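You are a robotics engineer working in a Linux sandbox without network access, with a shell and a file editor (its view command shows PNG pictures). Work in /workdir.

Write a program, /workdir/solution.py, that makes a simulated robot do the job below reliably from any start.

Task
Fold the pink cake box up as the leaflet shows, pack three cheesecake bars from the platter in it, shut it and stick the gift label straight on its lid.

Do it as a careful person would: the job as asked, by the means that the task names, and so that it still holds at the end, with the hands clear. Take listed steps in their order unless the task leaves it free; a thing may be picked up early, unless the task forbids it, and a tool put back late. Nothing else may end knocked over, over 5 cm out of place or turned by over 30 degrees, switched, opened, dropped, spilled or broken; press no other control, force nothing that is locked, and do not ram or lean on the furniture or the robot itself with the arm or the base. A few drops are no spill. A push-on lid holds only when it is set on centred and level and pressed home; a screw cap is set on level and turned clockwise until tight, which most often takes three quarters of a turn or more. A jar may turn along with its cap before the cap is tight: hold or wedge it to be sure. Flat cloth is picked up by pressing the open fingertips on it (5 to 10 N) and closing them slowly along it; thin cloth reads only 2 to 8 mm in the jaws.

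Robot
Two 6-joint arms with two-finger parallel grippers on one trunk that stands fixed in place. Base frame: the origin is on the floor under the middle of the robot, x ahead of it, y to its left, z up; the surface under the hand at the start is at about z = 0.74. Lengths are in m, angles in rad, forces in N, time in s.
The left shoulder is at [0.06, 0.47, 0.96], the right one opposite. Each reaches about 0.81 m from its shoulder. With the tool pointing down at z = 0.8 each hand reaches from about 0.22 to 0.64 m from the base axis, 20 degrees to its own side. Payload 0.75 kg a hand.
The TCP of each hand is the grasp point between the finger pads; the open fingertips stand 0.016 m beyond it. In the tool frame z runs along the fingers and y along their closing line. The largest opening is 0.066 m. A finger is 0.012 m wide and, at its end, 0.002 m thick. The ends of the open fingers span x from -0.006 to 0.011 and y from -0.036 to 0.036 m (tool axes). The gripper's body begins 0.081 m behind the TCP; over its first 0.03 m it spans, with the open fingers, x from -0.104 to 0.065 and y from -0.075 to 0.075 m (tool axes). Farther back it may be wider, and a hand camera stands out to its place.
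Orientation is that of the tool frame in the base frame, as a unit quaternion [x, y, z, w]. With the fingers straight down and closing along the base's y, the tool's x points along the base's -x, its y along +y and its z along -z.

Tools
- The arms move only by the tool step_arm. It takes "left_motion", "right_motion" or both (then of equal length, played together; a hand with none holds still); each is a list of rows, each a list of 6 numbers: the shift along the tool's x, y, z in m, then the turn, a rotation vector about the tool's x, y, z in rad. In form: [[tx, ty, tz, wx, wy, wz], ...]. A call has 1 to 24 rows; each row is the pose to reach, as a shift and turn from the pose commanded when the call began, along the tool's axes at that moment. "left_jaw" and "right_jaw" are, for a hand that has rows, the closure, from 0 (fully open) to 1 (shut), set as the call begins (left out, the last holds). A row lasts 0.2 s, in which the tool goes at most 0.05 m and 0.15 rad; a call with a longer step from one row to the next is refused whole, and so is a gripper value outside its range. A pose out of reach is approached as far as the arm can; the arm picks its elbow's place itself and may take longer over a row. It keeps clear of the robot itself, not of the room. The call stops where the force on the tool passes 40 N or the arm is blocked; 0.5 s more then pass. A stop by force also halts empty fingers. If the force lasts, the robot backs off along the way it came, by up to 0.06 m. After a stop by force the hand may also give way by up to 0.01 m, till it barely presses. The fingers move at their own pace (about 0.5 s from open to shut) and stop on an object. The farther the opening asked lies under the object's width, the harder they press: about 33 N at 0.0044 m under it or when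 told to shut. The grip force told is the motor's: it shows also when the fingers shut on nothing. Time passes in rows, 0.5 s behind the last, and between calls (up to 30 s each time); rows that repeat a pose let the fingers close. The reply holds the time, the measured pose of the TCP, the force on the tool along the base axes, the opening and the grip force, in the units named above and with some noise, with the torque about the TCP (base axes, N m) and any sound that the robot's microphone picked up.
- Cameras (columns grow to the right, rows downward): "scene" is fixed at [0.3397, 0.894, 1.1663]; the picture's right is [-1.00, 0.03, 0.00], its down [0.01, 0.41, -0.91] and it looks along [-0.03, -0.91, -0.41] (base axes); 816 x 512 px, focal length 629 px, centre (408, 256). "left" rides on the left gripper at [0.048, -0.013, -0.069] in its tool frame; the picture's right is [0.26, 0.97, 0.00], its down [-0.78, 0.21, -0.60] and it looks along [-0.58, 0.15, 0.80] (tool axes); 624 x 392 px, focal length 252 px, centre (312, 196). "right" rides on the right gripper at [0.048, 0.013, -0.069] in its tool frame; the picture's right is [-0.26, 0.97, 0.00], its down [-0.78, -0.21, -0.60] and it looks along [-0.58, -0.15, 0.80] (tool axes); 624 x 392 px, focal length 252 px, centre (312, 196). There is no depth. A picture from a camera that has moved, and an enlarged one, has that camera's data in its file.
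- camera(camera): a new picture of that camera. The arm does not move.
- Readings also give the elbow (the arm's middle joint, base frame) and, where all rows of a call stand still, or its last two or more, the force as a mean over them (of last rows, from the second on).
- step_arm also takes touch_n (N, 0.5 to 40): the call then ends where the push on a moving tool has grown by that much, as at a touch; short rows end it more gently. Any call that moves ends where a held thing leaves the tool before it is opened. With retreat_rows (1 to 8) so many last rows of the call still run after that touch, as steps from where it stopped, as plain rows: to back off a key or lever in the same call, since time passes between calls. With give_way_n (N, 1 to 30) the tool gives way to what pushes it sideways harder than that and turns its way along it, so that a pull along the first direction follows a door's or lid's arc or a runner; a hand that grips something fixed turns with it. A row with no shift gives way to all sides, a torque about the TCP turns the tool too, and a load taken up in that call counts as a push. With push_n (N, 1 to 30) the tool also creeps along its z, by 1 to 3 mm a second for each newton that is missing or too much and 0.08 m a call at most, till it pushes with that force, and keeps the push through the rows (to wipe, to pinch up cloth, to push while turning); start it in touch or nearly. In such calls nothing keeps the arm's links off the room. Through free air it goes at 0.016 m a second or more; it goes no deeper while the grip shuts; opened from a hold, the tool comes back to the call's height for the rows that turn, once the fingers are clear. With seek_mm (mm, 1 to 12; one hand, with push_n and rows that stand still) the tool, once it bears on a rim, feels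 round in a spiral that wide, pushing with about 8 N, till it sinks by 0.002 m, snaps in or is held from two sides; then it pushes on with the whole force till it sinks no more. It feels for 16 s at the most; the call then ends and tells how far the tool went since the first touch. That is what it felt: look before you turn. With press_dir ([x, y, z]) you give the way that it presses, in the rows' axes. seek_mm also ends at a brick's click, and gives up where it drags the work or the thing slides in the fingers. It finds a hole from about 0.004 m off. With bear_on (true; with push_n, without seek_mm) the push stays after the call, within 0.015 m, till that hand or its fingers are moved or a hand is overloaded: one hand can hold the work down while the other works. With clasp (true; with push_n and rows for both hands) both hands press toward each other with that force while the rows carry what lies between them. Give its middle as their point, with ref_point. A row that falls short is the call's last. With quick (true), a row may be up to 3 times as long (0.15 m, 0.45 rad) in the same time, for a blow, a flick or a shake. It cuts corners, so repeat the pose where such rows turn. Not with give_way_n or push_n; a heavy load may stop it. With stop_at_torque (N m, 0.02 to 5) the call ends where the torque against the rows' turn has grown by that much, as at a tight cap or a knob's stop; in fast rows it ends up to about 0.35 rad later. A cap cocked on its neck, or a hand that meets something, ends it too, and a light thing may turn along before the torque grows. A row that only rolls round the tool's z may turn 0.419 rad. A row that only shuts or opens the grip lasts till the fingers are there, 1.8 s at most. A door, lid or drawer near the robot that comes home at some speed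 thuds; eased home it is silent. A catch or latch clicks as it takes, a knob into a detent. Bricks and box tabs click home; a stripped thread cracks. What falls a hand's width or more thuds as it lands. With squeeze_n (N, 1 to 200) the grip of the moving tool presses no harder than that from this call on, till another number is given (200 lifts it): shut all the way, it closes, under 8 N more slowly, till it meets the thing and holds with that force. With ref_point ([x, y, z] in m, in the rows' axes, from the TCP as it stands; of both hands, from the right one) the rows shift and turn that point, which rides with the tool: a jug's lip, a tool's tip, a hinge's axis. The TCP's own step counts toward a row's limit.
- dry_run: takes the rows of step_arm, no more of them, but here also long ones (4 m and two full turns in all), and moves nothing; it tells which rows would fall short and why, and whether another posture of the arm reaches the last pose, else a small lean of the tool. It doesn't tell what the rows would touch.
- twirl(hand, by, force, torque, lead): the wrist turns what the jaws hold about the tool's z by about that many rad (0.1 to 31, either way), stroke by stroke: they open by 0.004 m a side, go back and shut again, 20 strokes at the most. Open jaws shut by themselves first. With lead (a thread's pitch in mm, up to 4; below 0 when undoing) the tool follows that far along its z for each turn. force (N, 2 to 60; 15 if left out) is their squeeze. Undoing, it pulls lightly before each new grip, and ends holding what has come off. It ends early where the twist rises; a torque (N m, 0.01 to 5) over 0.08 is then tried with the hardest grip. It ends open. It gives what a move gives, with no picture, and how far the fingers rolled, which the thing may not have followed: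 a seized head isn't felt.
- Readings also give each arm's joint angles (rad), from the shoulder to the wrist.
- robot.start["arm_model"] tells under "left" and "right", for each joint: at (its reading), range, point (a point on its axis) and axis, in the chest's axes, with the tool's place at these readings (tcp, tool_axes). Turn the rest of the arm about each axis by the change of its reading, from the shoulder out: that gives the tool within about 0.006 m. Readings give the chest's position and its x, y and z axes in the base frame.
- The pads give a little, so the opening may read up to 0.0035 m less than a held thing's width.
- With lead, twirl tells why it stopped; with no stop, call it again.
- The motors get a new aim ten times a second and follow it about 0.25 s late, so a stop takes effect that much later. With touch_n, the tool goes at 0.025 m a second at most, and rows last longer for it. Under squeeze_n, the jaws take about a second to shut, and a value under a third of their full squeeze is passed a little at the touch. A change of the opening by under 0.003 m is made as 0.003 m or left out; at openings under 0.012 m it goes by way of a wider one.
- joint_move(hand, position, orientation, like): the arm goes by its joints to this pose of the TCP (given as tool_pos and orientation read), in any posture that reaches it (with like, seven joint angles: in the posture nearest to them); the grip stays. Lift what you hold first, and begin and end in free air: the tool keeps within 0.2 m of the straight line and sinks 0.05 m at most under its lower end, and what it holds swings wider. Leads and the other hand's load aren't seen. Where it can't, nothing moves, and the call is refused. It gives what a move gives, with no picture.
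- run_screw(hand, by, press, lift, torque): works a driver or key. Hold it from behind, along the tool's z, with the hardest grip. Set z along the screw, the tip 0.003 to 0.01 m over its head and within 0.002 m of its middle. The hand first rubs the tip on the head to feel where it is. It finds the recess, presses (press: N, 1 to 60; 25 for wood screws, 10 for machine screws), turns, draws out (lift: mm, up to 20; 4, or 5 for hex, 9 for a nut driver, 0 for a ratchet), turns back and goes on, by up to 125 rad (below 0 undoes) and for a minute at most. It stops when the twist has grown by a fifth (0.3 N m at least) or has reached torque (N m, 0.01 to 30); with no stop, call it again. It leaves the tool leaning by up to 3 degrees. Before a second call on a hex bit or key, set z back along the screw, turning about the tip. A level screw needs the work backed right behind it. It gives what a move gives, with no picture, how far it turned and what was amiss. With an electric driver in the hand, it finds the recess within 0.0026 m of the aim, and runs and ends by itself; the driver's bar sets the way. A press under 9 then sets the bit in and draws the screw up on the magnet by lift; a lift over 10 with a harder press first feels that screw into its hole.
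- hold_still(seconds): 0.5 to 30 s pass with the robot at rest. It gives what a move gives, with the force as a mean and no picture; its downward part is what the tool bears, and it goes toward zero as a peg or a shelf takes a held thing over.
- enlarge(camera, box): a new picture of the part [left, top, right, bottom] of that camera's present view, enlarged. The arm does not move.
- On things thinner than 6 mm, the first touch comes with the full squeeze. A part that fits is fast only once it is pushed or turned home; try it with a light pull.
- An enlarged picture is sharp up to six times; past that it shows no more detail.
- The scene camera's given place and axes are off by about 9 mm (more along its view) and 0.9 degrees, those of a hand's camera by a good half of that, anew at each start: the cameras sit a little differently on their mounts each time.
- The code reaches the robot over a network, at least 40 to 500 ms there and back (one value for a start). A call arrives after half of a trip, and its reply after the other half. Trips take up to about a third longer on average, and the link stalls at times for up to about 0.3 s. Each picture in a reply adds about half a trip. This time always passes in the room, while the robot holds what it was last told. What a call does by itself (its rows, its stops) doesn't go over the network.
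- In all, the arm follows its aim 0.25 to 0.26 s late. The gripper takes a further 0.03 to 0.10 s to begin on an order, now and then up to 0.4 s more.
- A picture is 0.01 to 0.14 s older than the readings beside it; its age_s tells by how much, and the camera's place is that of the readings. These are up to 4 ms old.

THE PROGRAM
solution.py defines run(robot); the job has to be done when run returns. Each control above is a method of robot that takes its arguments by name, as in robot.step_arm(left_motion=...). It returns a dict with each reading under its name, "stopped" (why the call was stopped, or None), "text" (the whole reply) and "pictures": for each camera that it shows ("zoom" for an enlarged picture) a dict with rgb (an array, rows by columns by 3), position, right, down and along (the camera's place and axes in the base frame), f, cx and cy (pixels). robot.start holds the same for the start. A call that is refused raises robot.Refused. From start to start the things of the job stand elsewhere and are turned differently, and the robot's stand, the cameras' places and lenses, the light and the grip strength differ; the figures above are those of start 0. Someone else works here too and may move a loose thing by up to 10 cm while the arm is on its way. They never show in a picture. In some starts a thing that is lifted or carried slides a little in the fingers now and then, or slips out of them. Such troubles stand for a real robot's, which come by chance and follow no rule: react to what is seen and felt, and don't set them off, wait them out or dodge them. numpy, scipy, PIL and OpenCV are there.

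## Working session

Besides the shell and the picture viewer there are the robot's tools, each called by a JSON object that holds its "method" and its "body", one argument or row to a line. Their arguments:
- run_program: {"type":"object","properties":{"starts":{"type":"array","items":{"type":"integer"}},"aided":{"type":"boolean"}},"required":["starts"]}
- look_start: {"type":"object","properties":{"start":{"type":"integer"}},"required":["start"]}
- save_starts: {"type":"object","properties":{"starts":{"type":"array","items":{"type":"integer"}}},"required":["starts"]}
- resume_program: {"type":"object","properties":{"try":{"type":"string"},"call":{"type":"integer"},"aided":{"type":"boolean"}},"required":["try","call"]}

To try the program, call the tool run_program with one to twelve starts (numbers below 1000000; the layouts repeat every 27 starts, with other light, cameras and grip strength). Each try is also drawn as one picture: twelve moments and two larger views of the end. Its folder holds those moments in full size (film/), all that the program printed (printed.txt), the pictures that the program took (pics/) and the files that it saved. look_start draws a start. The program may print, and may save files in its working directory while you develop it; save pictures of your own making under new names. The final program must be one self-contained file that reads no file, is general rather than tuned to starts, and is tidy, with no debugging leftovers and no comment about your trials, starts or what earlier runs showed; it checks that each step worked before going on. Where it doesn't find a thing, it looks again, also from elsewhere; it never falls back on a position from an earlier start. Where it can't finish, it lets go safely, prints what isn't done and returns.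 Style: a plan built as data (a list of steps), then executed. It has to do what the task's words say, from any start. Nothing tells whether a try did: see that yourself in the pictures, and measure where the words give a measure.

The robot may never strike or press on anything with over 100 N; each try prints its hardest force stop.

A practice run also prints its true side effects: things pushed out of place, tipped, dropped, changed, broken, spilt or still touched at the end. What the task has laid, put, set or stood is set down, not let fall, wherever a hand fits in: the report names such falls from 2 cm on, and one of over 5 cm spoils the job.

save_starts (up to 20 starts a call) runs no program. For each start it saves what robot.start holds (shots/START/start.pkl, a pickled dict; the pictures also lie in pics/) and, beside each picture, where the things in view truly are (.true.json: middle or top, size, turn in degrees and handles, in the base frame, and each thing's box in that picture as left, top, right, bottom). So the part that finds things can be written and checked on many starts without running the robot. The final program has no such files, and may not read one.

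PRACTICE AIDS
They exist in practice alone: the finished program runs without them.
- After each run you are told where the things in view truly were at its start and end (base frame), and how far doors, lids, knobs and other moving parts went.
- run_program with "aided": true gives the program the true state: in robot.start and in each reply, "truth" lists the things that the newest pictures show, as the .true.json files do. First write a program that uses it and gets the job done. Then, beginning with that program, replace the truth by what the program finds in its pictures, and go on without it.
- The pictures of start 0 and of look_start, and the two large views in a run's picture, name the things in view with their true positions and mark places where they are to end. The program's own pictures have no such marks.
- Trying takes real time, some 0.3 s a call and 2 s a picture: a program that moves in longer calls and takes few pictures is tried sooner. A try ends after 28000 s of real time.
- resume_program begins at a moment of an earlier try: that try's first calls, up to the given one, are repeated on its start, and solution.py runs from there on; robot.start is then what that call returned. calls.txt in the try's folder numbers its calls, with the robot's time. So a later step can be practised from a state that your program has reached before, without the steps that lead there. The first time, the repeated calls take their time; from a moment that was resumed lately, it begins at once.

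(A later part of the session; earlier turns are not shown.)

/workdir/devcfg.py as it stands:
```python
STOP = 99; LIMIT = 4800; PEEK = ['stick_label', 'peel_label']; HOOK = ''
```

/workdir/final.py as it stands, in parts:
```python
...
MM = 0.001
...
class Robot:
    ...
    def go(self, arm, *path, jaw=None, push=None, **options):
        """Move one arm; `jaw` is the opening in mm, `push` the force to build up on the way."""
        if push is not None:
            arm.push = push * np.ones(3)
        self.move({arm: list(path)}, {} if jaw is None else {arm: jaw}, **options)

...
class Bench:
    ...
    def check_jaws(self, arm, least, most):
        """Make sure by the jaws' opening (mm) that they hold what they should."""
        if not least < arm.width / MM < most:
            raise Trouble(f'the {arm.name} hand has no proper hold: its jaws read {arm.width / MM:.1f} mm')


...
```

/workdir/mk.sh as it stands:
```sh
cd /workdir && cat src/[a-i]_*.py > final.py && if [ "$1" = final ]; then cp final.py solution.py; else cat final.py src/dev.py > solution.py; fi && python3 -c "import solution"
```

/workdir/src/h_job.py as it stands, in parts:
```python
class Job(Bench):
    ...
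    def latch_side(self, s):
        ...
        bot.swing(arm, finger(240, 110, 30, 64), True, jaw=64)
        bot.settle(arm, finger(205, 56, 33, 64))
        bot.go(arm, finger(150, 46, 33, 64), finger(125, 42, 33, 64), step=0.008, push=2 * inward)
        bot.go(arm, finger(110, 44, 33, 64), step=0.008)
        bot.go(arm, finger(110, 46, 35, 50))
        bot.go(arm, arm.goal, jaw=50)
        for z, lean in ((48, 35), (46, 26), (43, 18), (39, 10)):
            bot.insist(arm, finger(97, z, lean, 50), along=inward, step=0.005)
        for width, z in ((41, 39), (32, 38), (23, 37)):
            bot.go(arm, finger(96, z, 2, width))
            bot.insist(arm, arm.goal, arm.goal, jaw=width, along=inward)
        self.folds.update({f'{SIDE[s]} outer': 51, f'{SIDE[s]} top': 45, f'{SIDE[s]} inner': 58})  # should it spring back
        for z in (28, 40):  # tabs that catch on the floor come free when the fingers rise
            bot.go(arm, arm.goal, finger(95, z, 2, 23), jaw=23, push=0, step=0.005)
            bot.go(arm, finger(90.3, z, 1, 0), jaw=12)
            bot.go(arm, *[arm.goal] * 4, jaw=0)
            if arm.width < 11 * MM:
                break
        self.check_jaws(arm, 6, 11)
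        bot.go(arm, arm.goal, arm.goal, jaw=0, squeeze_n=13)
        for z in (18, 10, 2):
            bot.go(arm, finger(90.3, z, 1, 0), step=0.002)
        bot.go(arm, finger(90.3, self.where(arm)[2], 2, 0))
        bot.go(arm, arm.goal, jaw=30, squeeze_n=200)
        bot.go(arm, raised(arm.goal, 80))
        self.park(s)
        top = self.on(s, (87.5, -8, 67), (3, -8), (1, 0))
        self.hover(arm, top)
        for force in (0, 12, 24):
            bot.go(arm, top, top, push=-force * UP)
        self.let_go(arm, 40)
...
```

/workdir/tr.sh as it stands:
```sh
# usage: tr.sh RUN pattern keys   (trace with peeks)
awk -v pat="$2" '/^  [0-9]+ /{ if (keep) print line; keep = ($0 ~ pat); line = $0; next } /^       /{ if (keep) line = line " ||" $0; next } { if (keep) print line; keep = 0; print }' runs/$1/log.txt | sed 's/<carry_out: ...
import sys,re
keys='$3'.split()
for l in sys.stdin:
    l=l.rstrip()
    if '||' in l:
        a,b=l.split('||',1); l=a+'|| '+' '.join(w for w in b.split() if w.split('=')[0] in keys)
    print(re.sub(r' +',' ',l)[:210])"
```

```bash
cd /workdir; for r in 084_start10 084_start11 084_start3; do echo "### $r"; sh tr.sh $r "step .*(latch_side)" "LO LT LI F B LBE LFE" | sed -n '/next 12/,/next 13/p' | awk '/w(2[0-9]|1[0-9]|[0-9])\.[0-9]/ || /LOOK/' | grep -v park | cut -c1-170 | head -48; done
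```

```text
### 084_start10
 681 latch_side:1351 L[-83.2 -27.6 33.4] F[ 5 2 -2] w23.0 || F=85.9 B=80.8 LFE=89.4 LBE=88.5 LO=88.8 LT=67.2 LI=93.3
 683 latch_side:1351 L[-83.3 -27.7 33.5] F[ 5 1 -2] w23.0 || F=85.9 B=80.8 LFE=89.4 LBE=88.5 LO=88.8 LT=67.2 LI=93.4
 685 latch_side:1351 L[-84.6 -27.9 33.3] F[ 6 2 -1] w23.0 || F=85.9 B=80.9 LFE=89.4 LBE=88.5 LO=89.0 LT=67.4 LI=95.7
 687 latch_side:1352 L[-84.9 -28. 26.8] F[-1 -1 3] w22.7 || F=85.9 B=81.0 LFE=89.4 LBE=88.5 LO=89.1 LT=67.3 LI=99.3
 689 latch_side:1353 L[-86.7 -28.2 25.9] F[0 0 1] w10.8 stopped in row 1 (left hand): the held thing left the tool; the commanded pose is now the measured one || F=85.9 B
 693 latch_side:1353 R[ 50.5 -23.9 2.8] F[ 0 -1 25] w0.0 || F=85.9 B=81.8 LFE=89.5 LBE=88.5 LO=89.9 LT=68.1 LI=110.2
 695 latch_side:1353 L[-87.9 -29.3 25.5] F[ 3 0 -1] w10.4 || F=85.9 B=81.9 LFE=89.5 LBE=88.5 LO=89.9 LT=68.0 LI=110.8
 697 pinch:1122<latch_side:1354 L[-88.1 -28.9 25.4] F[4 0 1] w8.3 || F=85.9 B=82.2 LFE=89.6 LBE=88.5 LO=90.0 LT=68.3 LI=111.7
 699 latch_side:1355 L[-88.1 -28.9 25.4] F[ 4 -1 1] w8.6 || F=85.9 B=82.3 LFE=89.6 LBE=88.5 LO=90.0 LT=68.3 LI=111.7
 701 latch_side:1357 L[-87.9 -28.8 25.5] F[-5 -5 17] w8.6 || F=85.9 B=82.3 LFE=89.6 LBE=88.5 LO=90.0 LT=68.3 LI=111.7
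 703 latch_side:1357 L[-87.8 -27.3 19. ] F[-5 -5 17] w8.6 || F=85.9 B=82.4 LFE=89.6 LBE=88.5 LO=90.0 LT=69.5 LI=110.5
 705 latch_side:1357 L[-87.8 -25.8 12.7] F[-5 -4 18] w9.0 || F=85.9 B=82.5 LFE=89.6 LBE=88.5 LO=90.0 LT=70.7 LI=109.4
 707 latch_side:1358 L[-87.9 -25.7 11.6] F[4 2 0] w8.6 || F=85.9 B=82.5 LFE=89.5 LBE=88.5 LO=89.9 LT=71.0 LI=109.1
 709 latch_side:1359 L[-90.4 -27.5 9.7] F[ 4 1 -2] w29.9 || F=85.8 B=82.5 LFE=89.4 LBE=88.5 LO=89.5 LT=65.7 LI=106.1
 711 latch_side:1360 L[-92.7 -27.8 86.1] F[ 0 0 -1] w29.5 || F=85.8 B=82.5 LFE=84.1 LBE=84.5 LO=51.6 LT=42.2 LI=66.3
 724 hover:1051<latch_side:1363 L[-265.9 -69.1 232.2] F[-2 -2 -1] w0.0 || F=85.8 B=82.5 LFE=84.1 LBE=84.5 LO=51.6 LT=42.2 LI=66.3
 726 hover:1051<latch_side:1363 L[-90.6 -9.3 109.1] F[-2 -1 1] w0.0 || F=85.8 B=82.5 LFE=84.1 LBE=84.5 LO=51.6 LT=42.1 LI=66.3
 728 hover:1053<latch_side:1363 L[-89.9 -9.2 77.1] F[0 1 0] w0.0 || F=85.8 B=82.5 LFE=84.1 LBE=84.4 LO=51.6 LT=42.1 LI=66.3
 730 hover:1053<latch_side:1363 L[-89.1 -9.3 76.2] F[0 1 0] w0.0 || F=85.8 B=82.5 LFE=84.1 LBE=84.4 LO=51.6 LT=42.1 LI=66.3
 732 hover:1053<latch_side:1363 L[-89.3 -10.7 75.8] F[0 1 1] w0.0 || F=85.8 B=82.5 LFE=84.1 LBE=84.4 LO=51.5 LT=42.2 LI=66.5
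 734 latch_side:1365 L[-85.4 -8.5 70.9] F[0 0 2] w0.0 || F=85.8 B=82.5 LFE=84.1 LBE=84.4 LO=52.2 LT=44.7 LI=69.9
 736 latch_side:1365 L[-85.4 -8.6 68.1] F[ 1 2 12] w0.0 || F=85.8 B=82.5 LFE=84.1 LBE=84.8 LO=51.7 LT=43.5 LI=73.9
 738 latch_side:1365 L[-85.1 -8.5 67.6] F[ 1 1 23] w0.0 || F=85.8 B=82.5 LFE=84.1 LBE=86.1 LO=52.4 LT=40.3 LI=77.5
 740 let_go:1073<latch_side:1366 L[-84.3 -8.6 67.6] F[ 0 -1 5] w0.0 || F=85.8 B=82.5 LFE=84.1 LBE=87.4 LO=52.8 LT=40.2 LI=77.5
 742 let_go:1074<latch_side:1366 L[-85.8 -9.2 104.7] F[ 0 0 -1] w0.0 || F=85.8 B=82.5 LFE=84.1 LBE=84.5 LO=51.4 LT=40.5 LI=66.3
 748 let_go:1073<latch_side:1368 R[ 49.9 -23.6 3.3] F[ 1 -1 4] w0.0 || F=85.8 B=83.3 LFE=84.1 LBE=84.5 LO=51.4 LT=40.5 LI=66.3
 750 let_go:1074<latch_side:1368 R[ 45.4 -19.3 115.8] F[ 0 0 -1] w0.0 || F=85.8 B=83.3 LFE=84.1 LBE=84.5 LO=51.4 LT=40.5 LI=66.3
LOOK 762 3417/0.72 3435/0.81 cpu 2.9 err [ 3.4 -0.2 -0.6] LFE+8 || F=86 B=83 LFE=84 LBE=84 LO=51 LT=40 LI=66
 836 latch_side:1351 L[-82.8 -26.1 41. ] F[ 4 1 -1] w21.2 || F=84.9 B=83.4 LFE=89.3 LBE=88.7 LO=88.3 LT=53.2 LI=102.2
 838 latch_side:1351 L[-83.3 -26.1 41.1] F[ 4 0 -1] w24.5 || F=84.9 B=83.4 LFE=89.2 LBE=88.7 LO=88.1 LT=54.1 LI=99.3
 840 latch_side:1351 L[-84.1 -26.1 40.2] F[5 1 0] w24.5 || F=84.9 B=83.5 LFE=89.2 LBE=88.7 LO=88.3 LT=55.6 LI=99.7
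 842 latch_side:1352 L[-89. -23.5 30.3] F[ 0 -2 4] w24.5 || F=84.9 B=83.5 LFE=89.4 LBE=88.7 LO=89.3 LT=65.8 LI=103.9
 844 latch_side:1353 L[-90. -23.6 30.1] F[ 8 2 -3] w13.7 || F=84.9 B=83.5 LFE=89.6 LBE=88.7 LO=90.0 LT=67.5 LI=112.4
 846 pinch:1122<latch_side:1354 L[-90.6 -25.3 30. ] F[7 0 0] w8.3 || F=84.9 B=83.5 LFE=89.6 LBE=88.7 LO=90.0 LT=67.6 LI=112.4
 848 latch_side:1355 L[-90.7 -25.3 29.9] F[7 1 0] w8.6 || F=84.9 B=83.5 LFE=89.6 LBE=88.7 LO=90.0 LT=67.5 LI=112.4
 850 latch_side:1357 L[-90.6 -25. 29.9] F[ 0 -4 18] w8.6 || F=84.9 B=83.5 LFE=89.6 LBE=88.7 LO=90.0 LT=67.9 LI=112.1
 852 latch_side:1357 L[-90.6 -23.8 23.2] F[-3 -4 18] w9.0 || F=84.9 B=83.5 LFE=89.6 LBE=88.7 LO=90.0 LT=74.5 LI=105.7
 854 latch_side:1357 L[-90.7 -22.4 16.2] F[-3 -3 18] w9.4 || F=84.9 B=83.5 LFE=89.5 LBE=88.7 LO=89.8 LT=75.9 LI=104.3
 856 latch_side:1358 L[-90.6 -22.4 14.6] F[9 4 0] w8.6 || F=84.9 B=83.5 LFE=89.5 LBE=88.7 LO=89.7 LT=76.1 LI=104.2
 858 latch_side:1359 L[-97.9 -20.7 13.3] F[ 2 2 -1] w29.9 || F=84.9 B=83.5 LFE=89.5 LBE=88.7 LO=89.7 LT=75.0 LI=104.1
 860 latch_side:1360 L[-98.3 -20.4 96. ] F[ 0 0 -2] w29.9 || F=84.9 B=83.5 LFE=89.5 LBE=88.7 LO=89.7 LT=75.0 LI=104.1
 873 hover:1051<latch_side:1363 L[-271.4 -65.3 231.3] F[-1 -1 0] w0.0 || F=84.9 B=83.5 LFE=89.5 LBE=88.7 LO=89.7 LT=75.0 LI=104.2
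 875 hover:1051<latch_side:1363 L[-96.1 -8.1 110.1] F[-3 -1 0] w0.0 || F=84.9 B=83.5 LFE=89.5 LBE=88.7 LO=89.7 LT=75.0 LI=104.2
 877 hover:1053<latch_side:1363 L[-93.8 -6.6 78.8] F[1 0 1] w0.0 || F=84.9 B=83.5 LFE=89.5 LBE=88.7 LO=89.7 LT=75.0 LI=104.2
 879 hover:1053<latch_side:1363 L[-93.9 -8.5 74.2] F[-3 -2 0] w0.0 || F=84.9 B=83.5 LFE=89.5 LBE=88.7 LO=89.7 LT=75.0 LI=104.2
 881 hover:1053<latch_side:1363 L[-90.4 -8.3 75.9] F[-3 -1 -1] w0.0 || F=84.9 B=83.5 LFE=89.5 LBE=88.7 LO=89.7 LT=75.0 LI=104.2
 883 latch_side:1365 L[-87.2 -6.6 69.2] F[-1 -2 0] w0.0 || F=84.9 B=83.5 LFE=89.5 LBE=88.7 LO=89.7 LT=75.0 LI=104.2
 885 latch_side:1365 L[-86.7 -6.5 66.8] F[ 0 0 10] w0.0 heard: click, click || F=85.6 B=84.1 LFE=89.5 LBE=88.7 LO=89.9 LT=81.4 LI=97.9
### 084_start11
 582 latch_side:1351 L[-82.7 -22.6 38.3] F[ 5 1 -1] w23.1 || F=87.6 B=82.1 LFE=89.3 LBE=89.1 LO=88.4 LT=69.2 LI=86.2
 584 latch_side:1351 L[-83.1 -22.5 38.3] F[ 5 1 -1] w23.1 || F=87.6 B=82.1 LFE=89.3 LBE=89.1 LO=88.4 LT=69.5 LI=86.2
 586 latch_side:1351 L[-83.2 -22.5 38.4] F[ 4 1 -1] w23.1 || F=87.6 B=82.1 LFE=89.3 LBE=89.2 LO=88.4 LT=69.9 LI=86.2
 588 latch_side:1351 L[-84.8 -22.4 38.5] F[ 5 0 -2] w23.1 || F=87.6 B=82.2 LFE=89.4 LBE=89.2 LO=88.6 LT=70.2 LI=88.8
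 590 latch_side:1352 L[-87. -22.3 28.1] F[ 0 -2 1] w23.1 || F=87.6 B=82.2 LFE=89.4 LBE=89.3 LO=89.0 LT=76.0 LI=92.1
 592 latch_side:1353 L[-86.6 -22. 28.1] F[ 7 2 -1] w12.9 || F=87.6 B=82.4 LFE=89.5 LBE=89.4 LO=89.4 LT=71.6 LI=102.2
 594 pinch:1122<latch_side:1354 L[-88.9 -22.4 28.2] F[6 0 1] w8.3 || F=86.3 B=82.4 LFE=89.5 LBE=89.5 LO=90.0 LT=68.8 LI=111.3
 596 latch_side:1355 L[-88.9 -22.4 28.2] F[5 2 0] w8.6 || F=86.3 B=82.4 LFE=89.6 LBE=89.6 LO=90.0 LT=68.7 LI=111.3
 598 latch_side:1357 L[-88.9 -22.2 28.3] F[-3 -3 16] w8.6 || F=86.3 B=82.4 LFE=89.6 LBE=89.6 LO=90.0 LT=69.0 LI=111.0
 600 latch_side:1357 L[-89.1 -20.7 20.2] F[-2 -2 16] w8.9 || F=86.3 B=82.6 LFE=89.6 LBE=89.6 LO=90.0 LT=71.6 LI=108.6
 602 latch_side:1357 L[-89.2 -20.1 12.4] F[-2 -2 16] w8.9 || F=86.3 B=82.7 LFE=89.5 LBE=89.5 LO=89.9 LT=73.0 LI=107.2
 604 latch_side:1358 L[-89.2 -20.1 11.6] F[5 2 0] w8.6 || F=86.3 B=82.7 LFE=89.5 LBE=89.5 LO=89.8 LT=73.1 LI=107.0
 606 latch_side:1359 L[-92. -20.4 11.4] F[ 2 1 -2] w29.7 || F=86.3 B=82.7 LFE=89.5 LBE=89.5 LO=89.8 LT=72.5 LI=106.6
 608 latch_side:1360 L[-93.3 -20.4 89.7] F[ 1 0 -1] w29.7 || F=86.3 B=82.7 LFE=89.5 LBE=89.5 LO=89.8 LT=72.5 LI=106.6
 621 hover:1051<latch_side:1363 L[-256. -23.1 233.1] F[0 0 0] w0.0 || F=86.3 B=82.7 LFE=89.5 LBE=89.5 LO=89.8 LT=72.5 LI=106.6
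 623 hover:1051<latch_side:1363 L[-90.3 -5.4 112.4] F[-3 -1 -1] w0.0 || F=86.3 B=82.7 LFE=89.5 LBE=89.5 LO=89.8 LT=72.5 LI=106.6
 625 hover:1053<latch_side:1363 L[-88.2 -5.6 79.6] F[1 1 0] w0.0 || F=86.3 B=82.7 LFE=89.5 LBE=89.5 LO=89.8 LT=72.5 LI=106.6
 627 hover:1053<latch_side:1363 L[-89.7 -6.9 78.5] F[0 0 1] w0.0 || F=86.3 B=82.7 LFE=89.5 LBE=89.5 LO=89.8 LT=72.5 LI=106.6
 629 hover:1053<latch_side:1363 L[-89.2 -8.2 77.5] F[-1 0 1] w0.0 || F=86.3 B=82.7 LFE=89.5 LBE=89.5 LO=89.8 LT=72.5 LI=106.6
 631 latch_side:1365 L[-86.6 -9. 68.6] F[1 0 1] w0.0 || F=86.3 B=82.7 LFE=89.5 LBE=89.5 LO=89.8 LT=72.5 LI=106.6
 633 latch_side:1365 L[-86.5 -8.8 67. ] F[ 1 1 14] w0.0 || F=86.3 B=82.9 LFE=89.5 LBE=89.5 LO=89.6 LT=79.8 LI=99.5
 635 latch_side:1365 L[-86.4 -8.8 66.2] F[ 2 2 22] w0.0 heard: click, click || F=88.0 B=87.8 LFE=89.5 LBE=89.5 LO=89.8 LT=87.2 LI=93.2
 637 let_go:1073<latch_side:1366 L[-86.3 -9.1 65.9] F[0 1 5] w0.0 || F=88.0 B=87.9 LFE=89.5 LBE=89.5 LO=89.6 LT=87.7 LI=92.7
 639 let_go:1074<latch_side:1366 L[-86.1 -10.6 106.6] F[ 0 1 -2] w0.0 || F=88.0 B=87.9 LFE=89.5 LBE=89.5 LO=89.5 LT=87.3 LI=92.0
 645 let_go:1073<latch_side:1368 R[ 53.1 -24.9 3. ] F[ 3 -2 6] w0.0 || F=88.1 B=88.0 LFE=89.5 LBE=89.5 LO=89.5 LT=87.3 LI=92.0
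 647 let_go:1074<latch_side:1368 R[ 49.9 -23.7 114. ] F[ 0 0 -1] w0.0 || F=88.1 B=88.0 LFE=89.5 LBE=89.5 LO=89.5 LT=87.3 LI=92.0
LOOK 653 3124/0.85 3081/0.85 cpu 2.7 err [-0.2 -3.5 -1. ] RFE+9 || F=88 B=88 LFE=90 LBE=90 LO=90 LT=87 LI=92
### 084_start3
 580 latch_side:1351 L[-84.6 -22.9 38.3] F[ 2 0 -1] w21.9 || F=88.2 B=82.6 LFE=89.4 LBE=89.2 LO=88.6 LT=75.3 LI=80.8
 582 latch_side:1352 L[-84.8 -23.1 30.5] F[-1 -1 2] w21.4 || F=88.2 B=83.2 LFE=89.4 LBE=89.3 LO=88.8 LT=82.1 LI=80.0
 584 latch_side:1353 L[-87.1 -23. 30.4] F[6 2 1] w15.2 || F=88.2 B=83.6 LFE=89.4 LBE=89.4 LO=89.1 LT=77.1 LI=93.1
 586 pinch:1122<latch_side:1354 L[-90.1 -23.1 31.2] F[3 0 1] w8.3 || F=87.7 B=83.6 LFE=89.5 LBE=89.5 LO=89.9 LT=71.9 LI=108.2
 588 latch_side:1355 L[-90. -23. 31.2] F[ 2 0 -1] w8.5 || F=87.7 B=83.6 LFE=89.5 LBE=89.5 LO=89.9 LT=71.9 LI=108.2
 590 latch_side:1357 L[-89.3 -22.6 30.4] F[-7 -4 18] w8.7 || F=87.7 B=83.6 LFE=90.0 LBE=90.0 LO=90.4 LT=76.2 LI=104.0
 592 latch_side:1357 L[-89.7 -21.5 22.1] F[-5 -3 17] w9.2 || F=87.7 B=83.6 LFE=89.7 LBE=89.8 LO=90.2 LT=79.8 LI=100.6
 594 latch_side:1357 L[-89.5 -20.8 13.8] F[-6 -3 16] w9.2 || F=87.9 B=87.6 LFE=89.6 LBE=89.6 LO=90.0 LT=79.8 LI=100.5
 596 latch_side:1358 L[-89.8 -20.5 12.6] F[5 3 0] w8.7 || F=87.9 B=87.6 LFE=89.5 LBE=89.6 LO=89.7 LT=79.8 LI=100.5
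 598 latch_side:1359 L[-92. -21.7 11.1] F[2 1 0] w29.9 || F=87.9 B=87.7 LFE=89.5 LBE=89.6 LO=89.6 LT=79.0 LI=100.3
 600 latch_side:1360 L[-91.8 -21.4 93.5] F[ 0 0 -1] w29.9 || F=87.9 B=87.7 LFE=89.5 LBE=89.6 LO=89.6 LT=79.0 LI=100.3
 613 hover:1051<latch_side:1363 L[-280.6 -25.7 232.1] F[-2 -1 0] w0.0 || F=88.0 B=87.9 LFE=89.5 LBE=89.6 LO=89.6 LT=79.0 LI=100.3
 615 hover:1051<latch_side:1363 L[-86.7 -6.8 113. ] F[-2 0 -1] w0.0 || F=88.1 B=87.9 LFE=89.5 LBE=89.6 LO=89.6 LT=79.0 LI=100.3
 617 hover:1053<latch_side:1363 L[-86. -6.5 80.4] F[0 0 1] w0.0 || F=88.1 B=87.9 LFE=89.5 LBE=89.6 LO=89.6 LT=79.0 LI=100.3
 619 hover:1053<latch_side:1363 L[-86.5 -6.9 78.7] F[ 0 -1 1] w0.0 || F=88.1 B=87.9 LFE=89.5 LBE=89.6 LO=89.6 LT=79.0 LI=100.3
 621 hover:1053<latch_side:1363 L[-89.3 -9. 76.4] F[-2 0 1] w0.0 || F=88.1 B=87.9 LFE=89.5 LBE=89.6 LO=89.6 LT=79.0 LI=100.3
 623 latch_side:1365 L[-86.2 -8. 69.3] F[0 0 1] w0.0 || F=88.1 B=87.9 LFE=89.5 LBE=89.6 LO=89.6 LT=79.0 LI=100.3
 625 latch_side:1365 L[-86.4 -8.2 66.9] F[ 1 0 14] w0.0 || F=88.1 B=88.0 LFE=89.8 LBE=89.6 LO=90.3 LT=79.1 LI=100.1
 627 latch_side:1365 L[-86.5 -8.3 66.3] F[ 2 1 23] w0.0 || F=88.1 B=88.0 LFE=89.6 LBE=89.6 LO=90.0 LT=87.8 LI=92.6
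 629 let_go:1073<latch_side:1366 L[-86.9 -8.4 66.2] F[2 0 5] w0.0 || F=88.1 B=88.0 LFE=89.5 LBE=89.6 LO=89.5 LT=88.2 LI=91.2
 631 let_go:1074<latch_side:1366 L[-85.7 -9.6 107.1] F[ 0 0 -1] w0.0 || F=88.1 B=88.0 LFE=89.5 LBE=89.6 LO=89.5 LT=88.2 LI=91.2
 637 let_go:1073<latch_side:1368 R[ 51.6 -23.7 3.2] F[2 0 5] w0.0 || F=88.1 B=88.0 LFE=89.5 LBE=89.6 LO=89.5 LT=88.2 LI=91.2
 639 let_go:1074<latch_side:1368 R[ 49.4 -21.4 115.9] F[ 0 0 -1] w0.0 || F=88.1 B=88.0 LFE=89.5 LBE=89.6 LO=89.5 LT=88.1 LI=91.2
LOOK 650 3322/0.82 3321/0.82 cpu 2.8 err [ 5.8 -0.9 0.2] LT-47 LI-25 RFE+8 RBE+4 || F=88 B=88 LFE=90 LBE=90 LO=90 LT=88 LI=91
 709 latch_side:1351 L[-85.7 -25.3 32.6] F[ 3 2 -2] w22.8 || F=88.3 B=88.1 LFE=89.5 LBE=89.6 LO=89.5 LT=88.1 LI=91.2
 711 latch_side:1351 L[-85.3 -25.1 33.6] F[ 3 1 -1] w22.8 || F=88.3 B=88.1 LFE=89.5 LBE=89.6 LO=89.5 LT=88.1 LI=91.2
 713 latch_side:1352 L[-84.4 -23.3 26.7] F[1 0 1] w22.8 || F=88.3 B=88.1 LFE=89.5 LBE=89.6 LO=89.5 LT=88.1 LI=91.2
 715 latch_side:1353 L[-90.3 -23.5 24.5] F[ 5 2 -2] w12.2 || F=88.3 B=88.1 LFE=89.5 LBE=89.6 LO=89.6 LT=87.9 LI=91.9
 717 pinch:1122<latch_side:1354 L[-90.1 -24. 24.7] F[6 1 0] w8.5 || F=88.3 B=88.1 LFE=89.5 LBE=89.6 LO=89.6 LT=87.9 LI=92.6
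 719 latch_side:1355 L[-90.4 -24.2 24.6] F[6 1 0] w8.7 || F=88.3 B=88.1 LFE=89.5 LBE=89.6 LO=89.6 LT=87.9 LI=92.5
 721 latch_side:1357 L[-90.2 -24.2 24.6] F[-3 -2 15] w8.7 || F=88.3 B=88.2 LFE=89.5 LBE=89.6 LO=89.7 LT=87.9 LI=92.5
 723 latch_side:1357 L[-89.8 -23.4 18.1] F[-5 -3 17] w9.0 || F=88.3 B=88.2 LFE=89.5 LBE=89.6 LO=89.9 LT=87.9 LI=92.5
 725 latch_side:1357 L[-90. -22.6 10.6] F[-5 -3 17] w9.2 || F=88.3 B=88.2 LFE=89.5 LBE=89.6 LO=89.6 LT=87.9 LI=92.5
 727 latch_side:1358 L[-90.1 -22.1 9.6] F[5 1 0] w8.7 || F=88.3 B=88.2 LFE=89.5 LBE=89.6 LO=89.6 LT=87.9 LI=92.5
 729 latch_side:1359 L[-90.4 -21.8 9.5] F[ 0 -1 0] w29.9 || F=88.3 B=88.2 LFE=89.5 LBE=89.6 LO=89.5 LT=86.8 LI=92.6
 731 latch_side:1360 L[-92.3 -23.3 86. ] F[ 1 0 -1] w29.9 || F=88.3 B=88.2 LFE=89.5 LBE=89.6 LO=89.5 LT=86.8 LI=92.6
 744 hover:1051<latch_side:1363 L[-281.3 -34.4 227.4] F[-2 0 -1] w0.0 || F=88.4 B=88.2 LFE=89.5 LBE=89.6 LO=89.5 LT=86.8 LI=92.6
 746 hover:1051<latch_side:1363 L[-90.5 -10.9 110.1] F[-2 0 -1] w0.0 || F=88.4 B=88.3 LFE=89.5 LBE=89.6 LO=89.6 LT=86.7 LI=92.6
 748 hover:1053<latch_side:1363 L[-89.6 -10.9 76.6] F[0 0 1] w0.0 || F=88.4 B=88.3 LFE=89.5 LBE=89.6 LO=89.6 LT=86.7 LI=92.6
 750 hover:1053<latch_side:1363 L[-90.2 -9. 75.8] F[0 0 1] w0.0 || F=88.4 B=88.3 LFE=89.5 LBE=89.6 LO=89.6 LT=86.7 LI=92.6
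 752 hover:1053<latch_side:1363 L[-90.2 -7.7 75.7] F[0 1 0] w0.0 || F=88.4 B=88.3 LFE=89.5 LBE=89.6 LO=89.6 LT=86.7 LI=92.6
 754 latch_side:1365 L[-87.7 -8.2 68.8] F[-1 0 2] w0.0 || F=88.4 B=88.3 LFE=89.5 LBE=89.6 LO=89.6 LT=86.7 LI=92.6
 756 latch_side:1365 L[-87.6 -8. 66.2] F[ 0 1 12] w0.0 || F=88.4 B=88.3 LFE=89.5 LBE=89.6 LO=90.2 LT=86.7 LI=92.6
 758 latch_side:1365 L[-87.2 -7.9 66.1] F[ 0 0 25] w0.0 || F=88.4 B=88.3 LFE=89.5 LBE=89.6 LO=90.4 LT=87.7 LI=92.6
 760 let_go:1073<latch_side:1366 L[-87.7 -8.1 66.1] F[-1 -1 4] w0.0 || F=88.4 B=88.3 LFE=89.5 LBE=89.6 LO=90.0 LT=87.9 LI=92.5
 762 let_go:1074<latch_side:1366 L[-86. -8. 108.] F[ 0 0 -1] w0.0 || F=88.4 B=88.3 LFE=89.5 LBE=89.6 LO=89.5 LT=87.0 LI=92.4
 768 let_go:1073<latch_side:1368 R[ 51. -23.7 2.9] F[0 0 2] w0.0 || F=88.4 B=88.3 LFE=89.5 LBE=89.6 LO=89.5 LT=87.0 LI=92.4
 770 let_go:1074<latch_side:1368 R[ 49.4 -22.2 115.2] F[0 0 0] w0.0 || F=88.4 B=88.3 LFE=89.5 LBE=89.6 LO=89.5 LT=87.0 LI=92.4
```

```bash
cd /workdir; for r in 084_start8; do echo "### $r"; sh tr.sh $r "step .*(latch_side)" "RO RT RI RBE RFE" | sed -n '/next 14/,/next 15/p' | grep -v 'park\|hover\|hold\|let_go' | awk '!/w6[0-9]\./' | cut -c1-170 | head -70; done; grep latch_side runs/089_start29/log.txt | sed -n '/ 645 /,/ 672 /p' | sed 's/<carry_out:[0-9]*//' | cut -c1-120
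```

```text
### 084_start8
== call 688 t=1301 next 14:latch the right wall | F=90 B=88 lid=-4 LFE=90 LBE=90 LO=90 LT=86 LI=93 RFE=86 RBE=84 RO=40 RT=45 RI=22 | 0.341 0.003 -89 tilt 0
LIFT left 2.2
 716 latch_side:1346 R[ 86.3 -24. 63.1] F[-2 2 -2] w50.2 || RFE=88.6 RBE=88.1 RO=76.0 RT=52.7 RI=39.6
 718 latch_side:1348 R[ 75.4 -23.3 64.6] F[ 3 -2 1] w50.0 || RFE=89.5 RBE=89.5 RO=89.5 RT=45.8 RI=32.9
 720 latch_side:1348 R[ 75. -23.2 64.1] F[ 3 -1 1] w50.0 || RFE=89.5 RBE=89.5 RO=89.7 RT=45.8 RI=32.9
 722 latch_side:1348 R[ 74.7 -23.3 63.7] F[ 2 -1 2] w50.0 || RFE=89.6 RBE=89.6 RO=90.0 RT=45.8 RI=32.9
 724 latch_side:1348 R[ 74.5 -23.2 63.2] F[ 2 -1 0] w50.0 || RFE=89.5 RBE=89.5 RO=89.8 RT=46.4 RI=32.9
 726 latch_side:1348 R[ 74.4 -22.3 58.1] F[ 2 -1 1] w50.0 || RFE=89.4 RBE=89.3 RO=87.9 RT=54.6 RI=39.2
 728 latch_side:1348 R[ 73.6 -22. 51.8] F[2 0 2] w50.0 || RFE=89.3 RBE=89.2 RO=87.0 RT=61.6 RI=46.2
 730 latch_side:1348 R[ 72.6 -21.9 45. ] F[ 3 -1 2] w50.0 || RFE=89.3 RBE=89.3 RO=87.5 RT=66.9 RI=51.1
 732 latch_side:1350 R[ 75.2 -22.6 40.7] F[ 2 -1 1] w50.0 || RFE=89.2 RBE=89.1 RO=85.8 RT=72.0 RI=56.2
 734 latch_side:1351 R[ 75.7 -22.9 40.4] F[3 0 0] w41.4 || RFE=89.4 RBE=89.1 RO=87.8 RT=70.5 RI=61.1
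 736 latch_side:1350 R[ 77.8 -24.1 38.3] F[-3 2 -1] w41.2 || RFE=89.2 RBE=89.1 RO=86.1 RT=73.8 RI=61.7
 738 latch_side:1351 R[ 82.1 -24. 38.3] F[0 0 0] w31.7 || RFE=89.3 RBE=89.1 RO=87.3 RT=77.3 RI=66.9
 740 latch_side:1351 R[ 81.8 -24. 38.6] F[-2 1 1] w31.7 || RFE=89.3 RBE=89.1 RO=87.3 RT=77.3 RI=66.2
 742 latch_side:1351 R[ 80.1 -23.6 39.2] F[-1 1 2] w32.0 || RFE=89.4 RBE=89.1 RO=88.5 RT=76.7 RI=64.8
 744 latch_side:1350 R[ 80.9 -23.7 38.8] F[-2 2 -1] w31.9 || RFE=89.3 RBE=89.1 RO=87.2 RT=77.6 RI=64.8
 746 latch_side:1351 R[ 83.6 -23.6 38.9] F[0 1 0] w22.7 || RFE=89.5 RBE=89.1 RO=89.9 RT=81.0 RI=72.8
 748 latch_side:1352 R[ 84. -23.5 30.8] F[ 2 -1 4] w22.3 || RFE=89.8 RBE=89.1 RO=90.3 RT=89.4 RI=70.6
 750 latch_side:1353 R[ 85.9 -23.5 29.9] F[-5 3 2] w18.4 || RFE=89.5 RBE=89.1 RO=89.0 RT=89.5 RI=74.8
 752 pinch:1122<latch_side:1354 R[ 86.1 -23.5 29.9] F[-5 3 2] w18.0 || RFE=89.5 RBE=89.1 RO=89.0 RT=88.4 RI=76.5
PRINT latch the right wall: the right hand missed the card: its jaws read 18.0 mm
LOOK 775 2514/0.69 2576/0.85 cpu 3.1 err [ 1.4 -1. 0.4] RBE-5 RO+23 RT-6 RI-18 || RFE=87 RBE=89 RO=51 RT=51 RI=40
LIFT left 1.9
 805 latch_side:1346 R[ 87.3 -25.1 61.5] F[-1 1 -1] w50.0 || RFE=88.4 RBE=87.9 RO=73.6 RT=54.6 RI=42.2
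 807 latch_side:1348 R[ 74.4 -24.1 62.5] F[ 3 -2 1] w50.0 || RFE=89.5 RBE=89.5 RO=89.3 RT=51.3 RI=39.8
 809 latch_side:1348 R[ 73.9 -23.9 62.3] F[ 2 -1 2] w50.0 || RFE=89.5 RBE=89.5 RO=89.8 RT=51.3 RI=39.8
 811 latch_side:1348 R[ 73.9 -23.9 61.9] F[ 2 -2 2] w50.0 || RFE=89.6 RBE=89.6 RO=90.1 RT=51.3 RI=39.8
 813 latch_side:1348 R[ 74.3 -22.5 61.5] F[ 2 -1 1] w50.0 || RFE=89.5 RBE=89.4 RO=89.2 RT=51.2 RI=39.7
 815 latch_side:1348 R[ 77.5 -21.7 55.8] F[ 3 -1 1] w50.0 || RFE=89.0 RBE=88.8 RO=82.4 RT=58.7 RI=44.1
 817 latch_side:1348 R[ 76.7 -21.4 55.3] F[ 3 -1 2] w50.2 || RFE=89.1 RBE=88.9 RO=83.5 RT=57.8 RI=44.0
 819 latch_side:1348 R[ 75.1 -21.8 55.4] F[ 4 -1 1] w50.2 || RFE=89.2 RBE=89.1 RO=85.5 RT=56.0 RI=43.8
 821 latch_side:1348 R[ 72.8 -23. 51.1] F[ 3 -1 1] w50.0 || RFE=89.3 RBE=89.2 RO=86.5 RT=61.6 RI=46.7
 823 latch_side:1348 R[ 71.5 -22.9 42.9] F[ 1 -1 1] w50.0 || RFE=89.3 RBE=89.2 RO=87.1 RT=68.3 RI=52.0
 825 latch_side:1350 R[ 74.2 -23.6 39.7] F[ 2 -1 2] w50.0 || RFE=89.1 RBE=89.0 RO=84.5 RT=69.6 RI=59.1
 827 latch_side:1351 R[ 74.4 -23.7 39.3] F[ 3 -1 3] w41.2 || RFE=89.4 RBE=89.4 RO=88.6 RT=69.3 RI=62.6
 829 latch_side:1351 R[ 74.3 -23.7 39.3] F[ 1 -1 2] w41.4 || RFE=89.4 RBE=89.4 RO=88.7 RT=69.3 RI=62.6
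 831 latch_side:1351 R[ 75. -24. 39.] F[2 0 1] w41.2 || RFE=89.4 RBE=89.4 RO=87.9 RT=70.6 RI=62.5
 833 latch_side:1350 R[ 77.9 -24.3 36.2] F[-4 1 -1] w41.2 || RFE=89.3 RBE=89.4 RO=86.4 RT=72.4 RI=66.4
 835 latch_side:1351 R[ 80.3 -24.2 35.8] F[-3 1 1] w33.1 || RFE=89.3 RBE=89.4 RO=87.3 RT=75.8 RI=69.0
 837 latch_side:1350 R[ 80.8 -24.3 35.3] F[-3 2 -1] w33.3 || RFE=89.3 RBE=89.4 RO=87.4 RT=75.6 RI=70.4
 839 latch_side:1351 R[ 84.4 -24.5 35.1] F[-3 0 -2] w24.5 || RFE=89.4 RBE=89.4 RO=88.4 RT=82.2 RI=74.4
 841 latch_side:1352 R[ 83.8 -24.1 27.3] F[ 2 -1 3] w21.8 || RFE=89.4 RBE=89.4 RO=88.9 RT=88.8 RI=73.4
 843 latch_side:1353 R[ 85.6 -24. 27.8] F[-6 3 5] w17.3 || RFE=89.5 RBE=89.4 RO=89.0 RT=83.3 RI=83.8
 845 pinch:1122<latch_side:1354 R[ 85.9 -24.1 27.9] F[-4 3 4] w16.4 || RFE=89.5 RBE=89.4 RO=89.0 RT=80.9 RI=87.3
PRINT latch the right wall: the right hand missed the card: its jaws read 16.4 mm
LOOK 868 2481/0.74 2470/0.81 cpu 3.0 err [ 2.4 -1.6 0.2] RBE-5 RO+29 RT-5 RI-27 || RFE=87 RBE=89 RO=51 RT=51 RI=50
LIFT left 2.1
 896 latch_side:1346 R[ 86.8 -24.8 59.4] F[-1 0 -3] w49.7 || RFE=88.4 RBE=87.9 RO=73.3 RT=51.5 RI=50.1
 898 latch_side:1348 R[ 75.5 -24.3 60.8] F[ 3 -2 1] w49.7 || RFE=89.4 RBE=89.3 RO=88.1 RT=51.3 RI=50.0
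 900 latch_side:1348 R[ 74.9 -24.4 60.9] F[ 2 -2 0] w49.7 || RFE=89.4 RBE=89.4 RO=88.5 RT=51.3 RI=50.0
 902 latch_side:1348 R[ 74.9 -24.4 60.6] F[ 2 -1 1] w49.7 || RFE=89.4 RBE=89.4 RO=88.7 RT=51.3 RI=50.0
 904 latch_side:1348 R[ 75.3 -24. 60.1] F[ 2 -2 0] w49.7 || RFE=89.4 RBE=89.3 RO=87.9 RT=51.3 RI=50.0
 906 latch_side:1348 R[ 76.5 -21.8 54.6] F[ 3 -1 2] w49.7 || RFE=89.1 RBE=88.9 RO=83.6 RT=53.3 RI=50.6
 908 latch_side:1348 R[ 75.6 -21.8 54.2] F[ 3 -1 1] w49.7 || RFE=89.2 RBE=89.0 RO=85.0 RT=52.2 RI=50.5
 910 latch_side:1348 R[ 75.1 -21.8 54.3] F[ 2 -1 0] w49.9 || RFE=89.2 RBE=89.1 RO=85.3 RT=51.9 RI=50.5
 912 latch_side:1348 R[ 72.7 -22.7 49.7] F[ 3 -1 2] w49.7 || RFE=89.3 RBE=89.2 RO=86.8 RT=56.9 RI=53.7
 914 latch_side:1348 R[ 72.1 -23.6 42.4] F[ 2 -1 1] w49.7 || RFE=89.3 RBE=89.2 RO=86.3 RT=62.8 RI=58.9
 916 latch_side:1350 R[ 74. -24.2 38.7] F[ 2 -1 1] w49.7 || RFE=89.1 RBE=89.0 RO=84.3 RT=65.2 RI=64.9
 918 latch_side:1351 R[ 74.2 -24.3 38.5] F[2 0 2] w41.0 || RFE=89.5 RBE=89.5 RO=89.3 RT=65.8 RI=67.1
 920 latch_side:1351 R[ 74. -24.2 38.4] F[1 0 3] w41.0 || RFE=89.5 RBE=89.5 RO=89.5 RT=65.8 RI=67.1
 922 latch_side:1351 R[ 73.9 -24.1 38.2] F[2 1 1] w40.9 || RFE=89.5 RBE=89.5 RO=89.1 RT=66.9 RI=66.8
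 924 latch_side:1351 R[ 74.5 -24.3 38.1] F[ 1 -1 1] w40.7 || RFE=89.5 RBE=89.5 RO=89.0 RT=67.0 RI=66.8
 926 latch_side:1350 R[ 79.8 -25.4 34.9] F[-3 1 -1] w40.9 || RFE=89.3 RBE=89.5 RO=86.5 RT=66.9 RI=74.8
 928 latch_side:1351 R[ 80.6 -26.3 34.9] F[-3 0 -1] w32.0 || RFE=89.3 RBE=89.5 RO=87.1 RT=64.7 RI=82.4
 930 latch_side:1350 R[ 82.5 -26.3 33.8] F[-5 2 -1] w32.2 || RFE=89.3 RBE=89.5 RO=87.5 RT=65.0 RI=85.4
 932 latch_side:1351 R[ 83.8 -26.3 33.4] F[-3 1 -1] w23.4 || RFE=89.4 RBE=89.5 RO=88.3 RT=70.0 RI=87.9
 934 latch_side:1352 R[ 83.8 -26.1 25.8] F[0 0 2] w23.2 || RFE=89.4 RBE=89.5 RO=88.7 RT=79.7 RI=82.3
 936 latch_side:1353 R[ 87.2 -25.9 26.4] F[-4 1 4] w14.2 || RFE=89.5 RBE=89.5 RO=89.3 RT=74.1 RI=98.0
 938 pinch:1122<latch_side:1354 R[ 89.5 -25.8 26.6] F[-3 1 2] w8.5 || RFE=89.6 RBE=89.5 RO=90.0 RT=69.2 RI=110.9
  645 step latch_side:1353 R[177.4 -22.7  73.5] F[ 2 -1  1] w65.9
  646 step latch_side:1354 R[ 94.4 -20.8  62.8] F[ 2 -2  3] w65.9
  647 step latch_side:1355 R[ 80.5 -21.6  65.6] F[ 3 -2  1] w65.9
  648 step latch_side:1356 R[ 84.8 -20.5  65.1] F[-1  0  0] w65.9
  649 step latch_side:1357 R[ 85.8 -20.3  64.7] F[-2  2 -2] w50.2
  650 step latch_side:1359 R[ 74.2 -19.9  65.1] F[ 6 -3  3] w50.2
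  651 step latch_side:1359 R[ 74.2 -19.7  64.9] F[ 2 -2  1] w50.2
  652 step latch_side:1359 R[ 74.1 -19.6  65. ] F[ 2 -2  0] w50.2
  653 step latch_side:1359 R[ 74.1 -19.5  64.9] F[ 1 -2  2] w50.2
  654 step latch_side:1359 R[ 75.7 -17.1  59. ] F[ 2 -1  2] w49.9
  655 step latch_side:1359 R[ 74.9 -17.   59. ] F[ 2 -2  2] w49.9
  656 step latch_side:1359 R[ 74.6 -18.   53.4] F[2 0 2] w49.9
  657 step latch_side:1359 R[ 74.6 -18.   53.3] F[ 2 -2  1] w49.9
  658 step latch_side:1359 R[ 74.  -18.5  53.3] F[ 3 -1  2] w49.9
  659 step latch_side:1359 R[ 72.7 -19.   47.2] F[ 3 -1  1] w49.9
  660 step latch_side:1361 R[ 75.2 -19.   42.8] F[ 3 -2  2] w49.9
  661 step latch_side:1362 R[ 75.5 -19.   42.5] F[ 3 -1  1] w39.4
  662 step latch_side:1361 R[ 79.7 -18.9  40.2] F[-2  2  1] w41.9
  663 step latch_side:1362 R[ 80.4 -19.1  40.1] F[-2  3  2] w30.4
  664 step latch_side:1361 R[ 83.4 -19.7  39.7] F[-2  1 -1] w33.3
  665 step latch_side:1362 R[ 84.6 -19.8  39.7] F[0 0 0] w22.1 stopped in row 2 (right hand): the held thing left the to
  666 join latch_side:1362
  667 join latch_side:1362
  668 step latch_side:1362 L[-53.1 -23.9   2.6] F[-2 -1 23] w0.0
  669 step latch_side:1362 R[ 85.4 -20.7  39.1] F[-3  1  0] w21.8
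  670 step latch_side:1365 R[ 84.5 -19.5  32.3] F[ 2 -1  4] w21.8
  671 step latch_side:1366 R[ 85.9 -19.7  31.6] F[-7  2 -1] w18.9
  672 step latch_side:1367 R[ 86.1 -19.8  31.7] F[-6  2 -2] w18.9
```

```bash
cd /workdir; python3 - <<'E'
import sys; sys.path.insert(0,'dev'); from sub import sub
sub('src/h_job.py','''        for width, z in ((41, 39), (32, 38), (23, 37)):''','''        for width, z in ((41, 39), (32, 36), (23, 33)):''')
sub('src/h_job.py','''        for z in (28, 40):  # tabs that catch on the floor come free when the fingers rise
            bot.go(arm, arm.goal, finger(95, z, 2, 23), jaw=23, push=0, step=0.005)
            bot.go(arm, finger(90.3, z, 1, 0), jaw=12)
            bot.go(arm, *[arm.goal] * 4, jaw=0)
            if arm.width < 11 * MM:
                break
        self.check_jaws(arm, 6, 11)
        bot.go(arm, arm.goal, arm.goal, jaw=0, squeeze_n=13)
        for z in (18, 10, 2):
            bot.go(arm, finger(90.3, z, 1, 0), step=0.002)
''','''        for z in (42, 50):  # tabs that catch on the floor come free when the fingers rise
            bot.go(arm, finger(90.3, z, 1, 0), jaw=0, squeeze_n=XN, push=0, step=0.002)
            if arm.width < 11 * MM:
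                break
        self.check_jaws(arm, 6, 11)
        for z in (30, 20, 10, 0):
            bot.go(arm, finger(90.3, z, 1, 0), step=0.002)
''')
E
echo "STOP = 15; LIMIT = 4800; PEEK = ['latch_side']; HOOK = ''; XN = 20" > devcfg.py; sh mk.sh; rm -f log.txt; grep -n 'next 1[24]' runs/089_start{27,29,30,35}/log.txt | cut -c1-120; grep -n ' hold_still' runs/089_start35/calls.txt | sed -n '1,60p' | tail -12; head -3 runs/089_start35/calls.txt
```

```text
runs/089_start27/log.txt:619:== call 555 t=1000 next 12:latch the left wall | F=89 B=80 LFE=87 LBE=84 LO=40 LT=41 LI=23 
runs/089_start29/log.txt:556:== call 504 t=907 next 12:latch the left wall | F=90 B=83 lid=-5 LFE=87 LBE=84 LO=44 LT=42 
runs/089_start29/log.txt:685:== call 627 t=1113 next 14:latch the right wall | F=89 B=88 lid=-5 LFE=90 LBE=90 LO=90 LT=8
runs/089_start30/log.txt:591:== call 535 t=1058 next 12:latch the left wall | F=89 B=82 LFE=87 LBE=84 LO=44 LT=41 LI=24 
runs/089_start35/log.txt:503:== call 456 t=783 next 12:latch the left wall | F=86 B=84 LFE=88 LBE=84 LO=44 LT=40 LI=22 R
266:266 410.1 s hold_still
318:318 503.2 s hold_still
335:335 532.5 s hold_still
348:348 568.0 s hold_still
358:358 588.1 s hold_still
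376:376 625.9 s hold_still
388:388 648.7 s hold_still
406:406 686.2 s hold_still
418:418 709.0 s hold_still
435:435 743.0 s hold_still
444:444 759.2 s hold_still
456:456 782.8 s hold_still
1 0.8 s joint_move
2 1.6 s joint_move
3 3.7 s step_arm
```

{"method": "resume_program", "body": {
  "try": "089_start35",
  "call": 456,
  "aided": true
}}

```text
start 35: the program ran to its end; ended at 1099 s after 301 calls; force stops 0; side effects: none; picture: runs/090_start35/film.png
truly, at the start (base frame, m): pink cake box middle [0.379, -0.01, 0.741], turned -59.0 degrees; cheesecake bar middle [0.658, 0.396, 0.758], turned 117.0 degrees; pink cake box inside top [0.382, -0.008, 0.743], turned -59.0 degrees; cheesecake bar middle [0.516, 0.331, 0.758], turned 116.0 degrees; cheesecake bar middle [0.587, 0.364, 0.758], turned 112.0 degrees; gift label middle [0.535, -0.344, 0.815], turned -87.0 degrees; pink cake box front wall middle [0.304, -0.056, 0.741], turned to 0.0 degrees (shut 90.0, open 0.0); pink cake box right front ear middle [0.365, -0.153, 0.741], turned to -0.0 degrees (shut 90.0, open 0.0); pink cake box right outer wall middle [0.444, -0.117, 0.741], turned to -0.0 degrees (shut 90.0, open 0.0); pink cake box right wall top middle [0.462, -0.147, 0.741], turned to 0.0 degrees (shut 90.0, open 0.0); pink cake box back wall middle [0.454, 0.036, 0.741], turned to -0.0 degrees (shut 90.0, open 0.0); pink cake box left front ear middle [0.245, 0.043, 0.741], turned to -0.0 degrees (shut 90.0, open 0.0); pink cake box right back ear middle [0.513, -0.063, 0.741], turned to 0.0 degrees (shut 90.0, open 0.0); pink cake box left outer wall middle [0.314, 0.097, 0.741], turned to -0.0 degrees (shut 90.0, open 0.0); pink cake box right inner wall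 middle [0.48, -0.176, 0.741], turned to 0.0 degrees (shut 90.0, open 0.0); pink cake box left back ear middle [0.393, 0.133, 0.741], turned to 0.0 degrees (shut 90.0, open 0.0)
truly, at the end (base frame, m): pink cake box middle [0.335, 0.0, 0.741], turned -90.0 degrees; cheesecake bar middle [0.658, 0.396, 0.758], turned 117.0 degrees; pink cake box inside top [0.339, 0.0, 0.743], turned -90.0 degrees; cheesecake bar middle [0.516, 0.331, 0.758], turned 116.0 degrees; cheesecake bar middle [0.587, 0.364, 0.758], turned 112.0 degrees; gift label middle [0.535, -0.344, 0.815], turned -87.0 degrees; pink cake box right lid wing middle [0.393, -0.106, 0.86], turned to 0.0 degrees (shut 90.0, open 0.0); pink cake box left lid wing middle [0.395, 0.105, 0.86], turned to 0.0 degrees (shut 90.0, open 0.0); pink cake box right wall top middle [0.335, -0.09, 0.805], turned to 87.3 degrees (shut 90.0, open 0.0); pink cake box left wall top middle [0.336, 0.09, 0.805], turned to 86.7 degrees (shut 90.0, open 0.0); pink cake box right outer wall middle [0.335, -0.094, 0.773], turned to 89.6 degrees (shut 90.0, open 0.0); pink cake box right front ear middle [0.303, -0.09, 0.772], turned to 89.5 degrees (shut 90.0, open 0.0); pink cake box right inner wall middle [0.335, -0.087, 0.774], turned to 92.1 degrees (shut 90.0, open 0.0); pink cake box left front ear middle [0.304, 0.09, 0.772], turned to 89.5 degrees (shut 90.0, open 0.0); pink cake box left outer wall middle [0.336, 0.093, 0.773], turned to 89.6 degrees (shut 90.0, open 0.0); pink cake box tuck flap middle [0.396, -0.001, 0.942], turned to -0.0 degrees (shut 90.0, open 0.0)
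truly, parts that move: pink cake box front wall turns from 90 (shut) to 0 (open) degrees: 0 at the start, 0 to 144.7 on the way, 89.4 at the end; pink cake box right front ear turns from 90 (shut) to 0 (open) degrees: -0 at the start, -18.5 to 146.5 on the way, 89.5 at the end; pink cake box right outer wall turns from 90 (shut) to 0 (open) degrees: -0 at the start, -0.1 to 90.4 on the way, 89.6 at the end; pink cake box right wall top turns from 90 (shut) to 0 (open) degrees: 0 at the start, -4.1 to 88.1 on the way, 87.3 at the end; pink cake box back wall turns from 90 (shut) to 0 (open) degrees: -0 at the start, -0.4 to 147.4 on the way, 89.3 at the end; pink cake box left front ear turns from 90 (shut) to 0 (open) degrees: -0 at the start, -6.6 to 148 on the way, 89.5 at the end; pink cake box right back ear turns from 90 (shut) to 0 (open) degrees: 0 at the start, -26.1 to 140.3 on the way, 83.4 at the end; pink cake box left outer wall turns from 90 (shut) to 0 (open) degrees: -0 at the start, -0.1 to 90.4 on the way, 89.6 at the end
END step 15 t=1099 real 475 | F=89 B=89 LFE=90 LBE=90 LO=90 LT=87 LI=93 RFE=90 RBE=83 RO=90 RT=87 RI=92 | 0.335 0.000 -90 tilt 0
```

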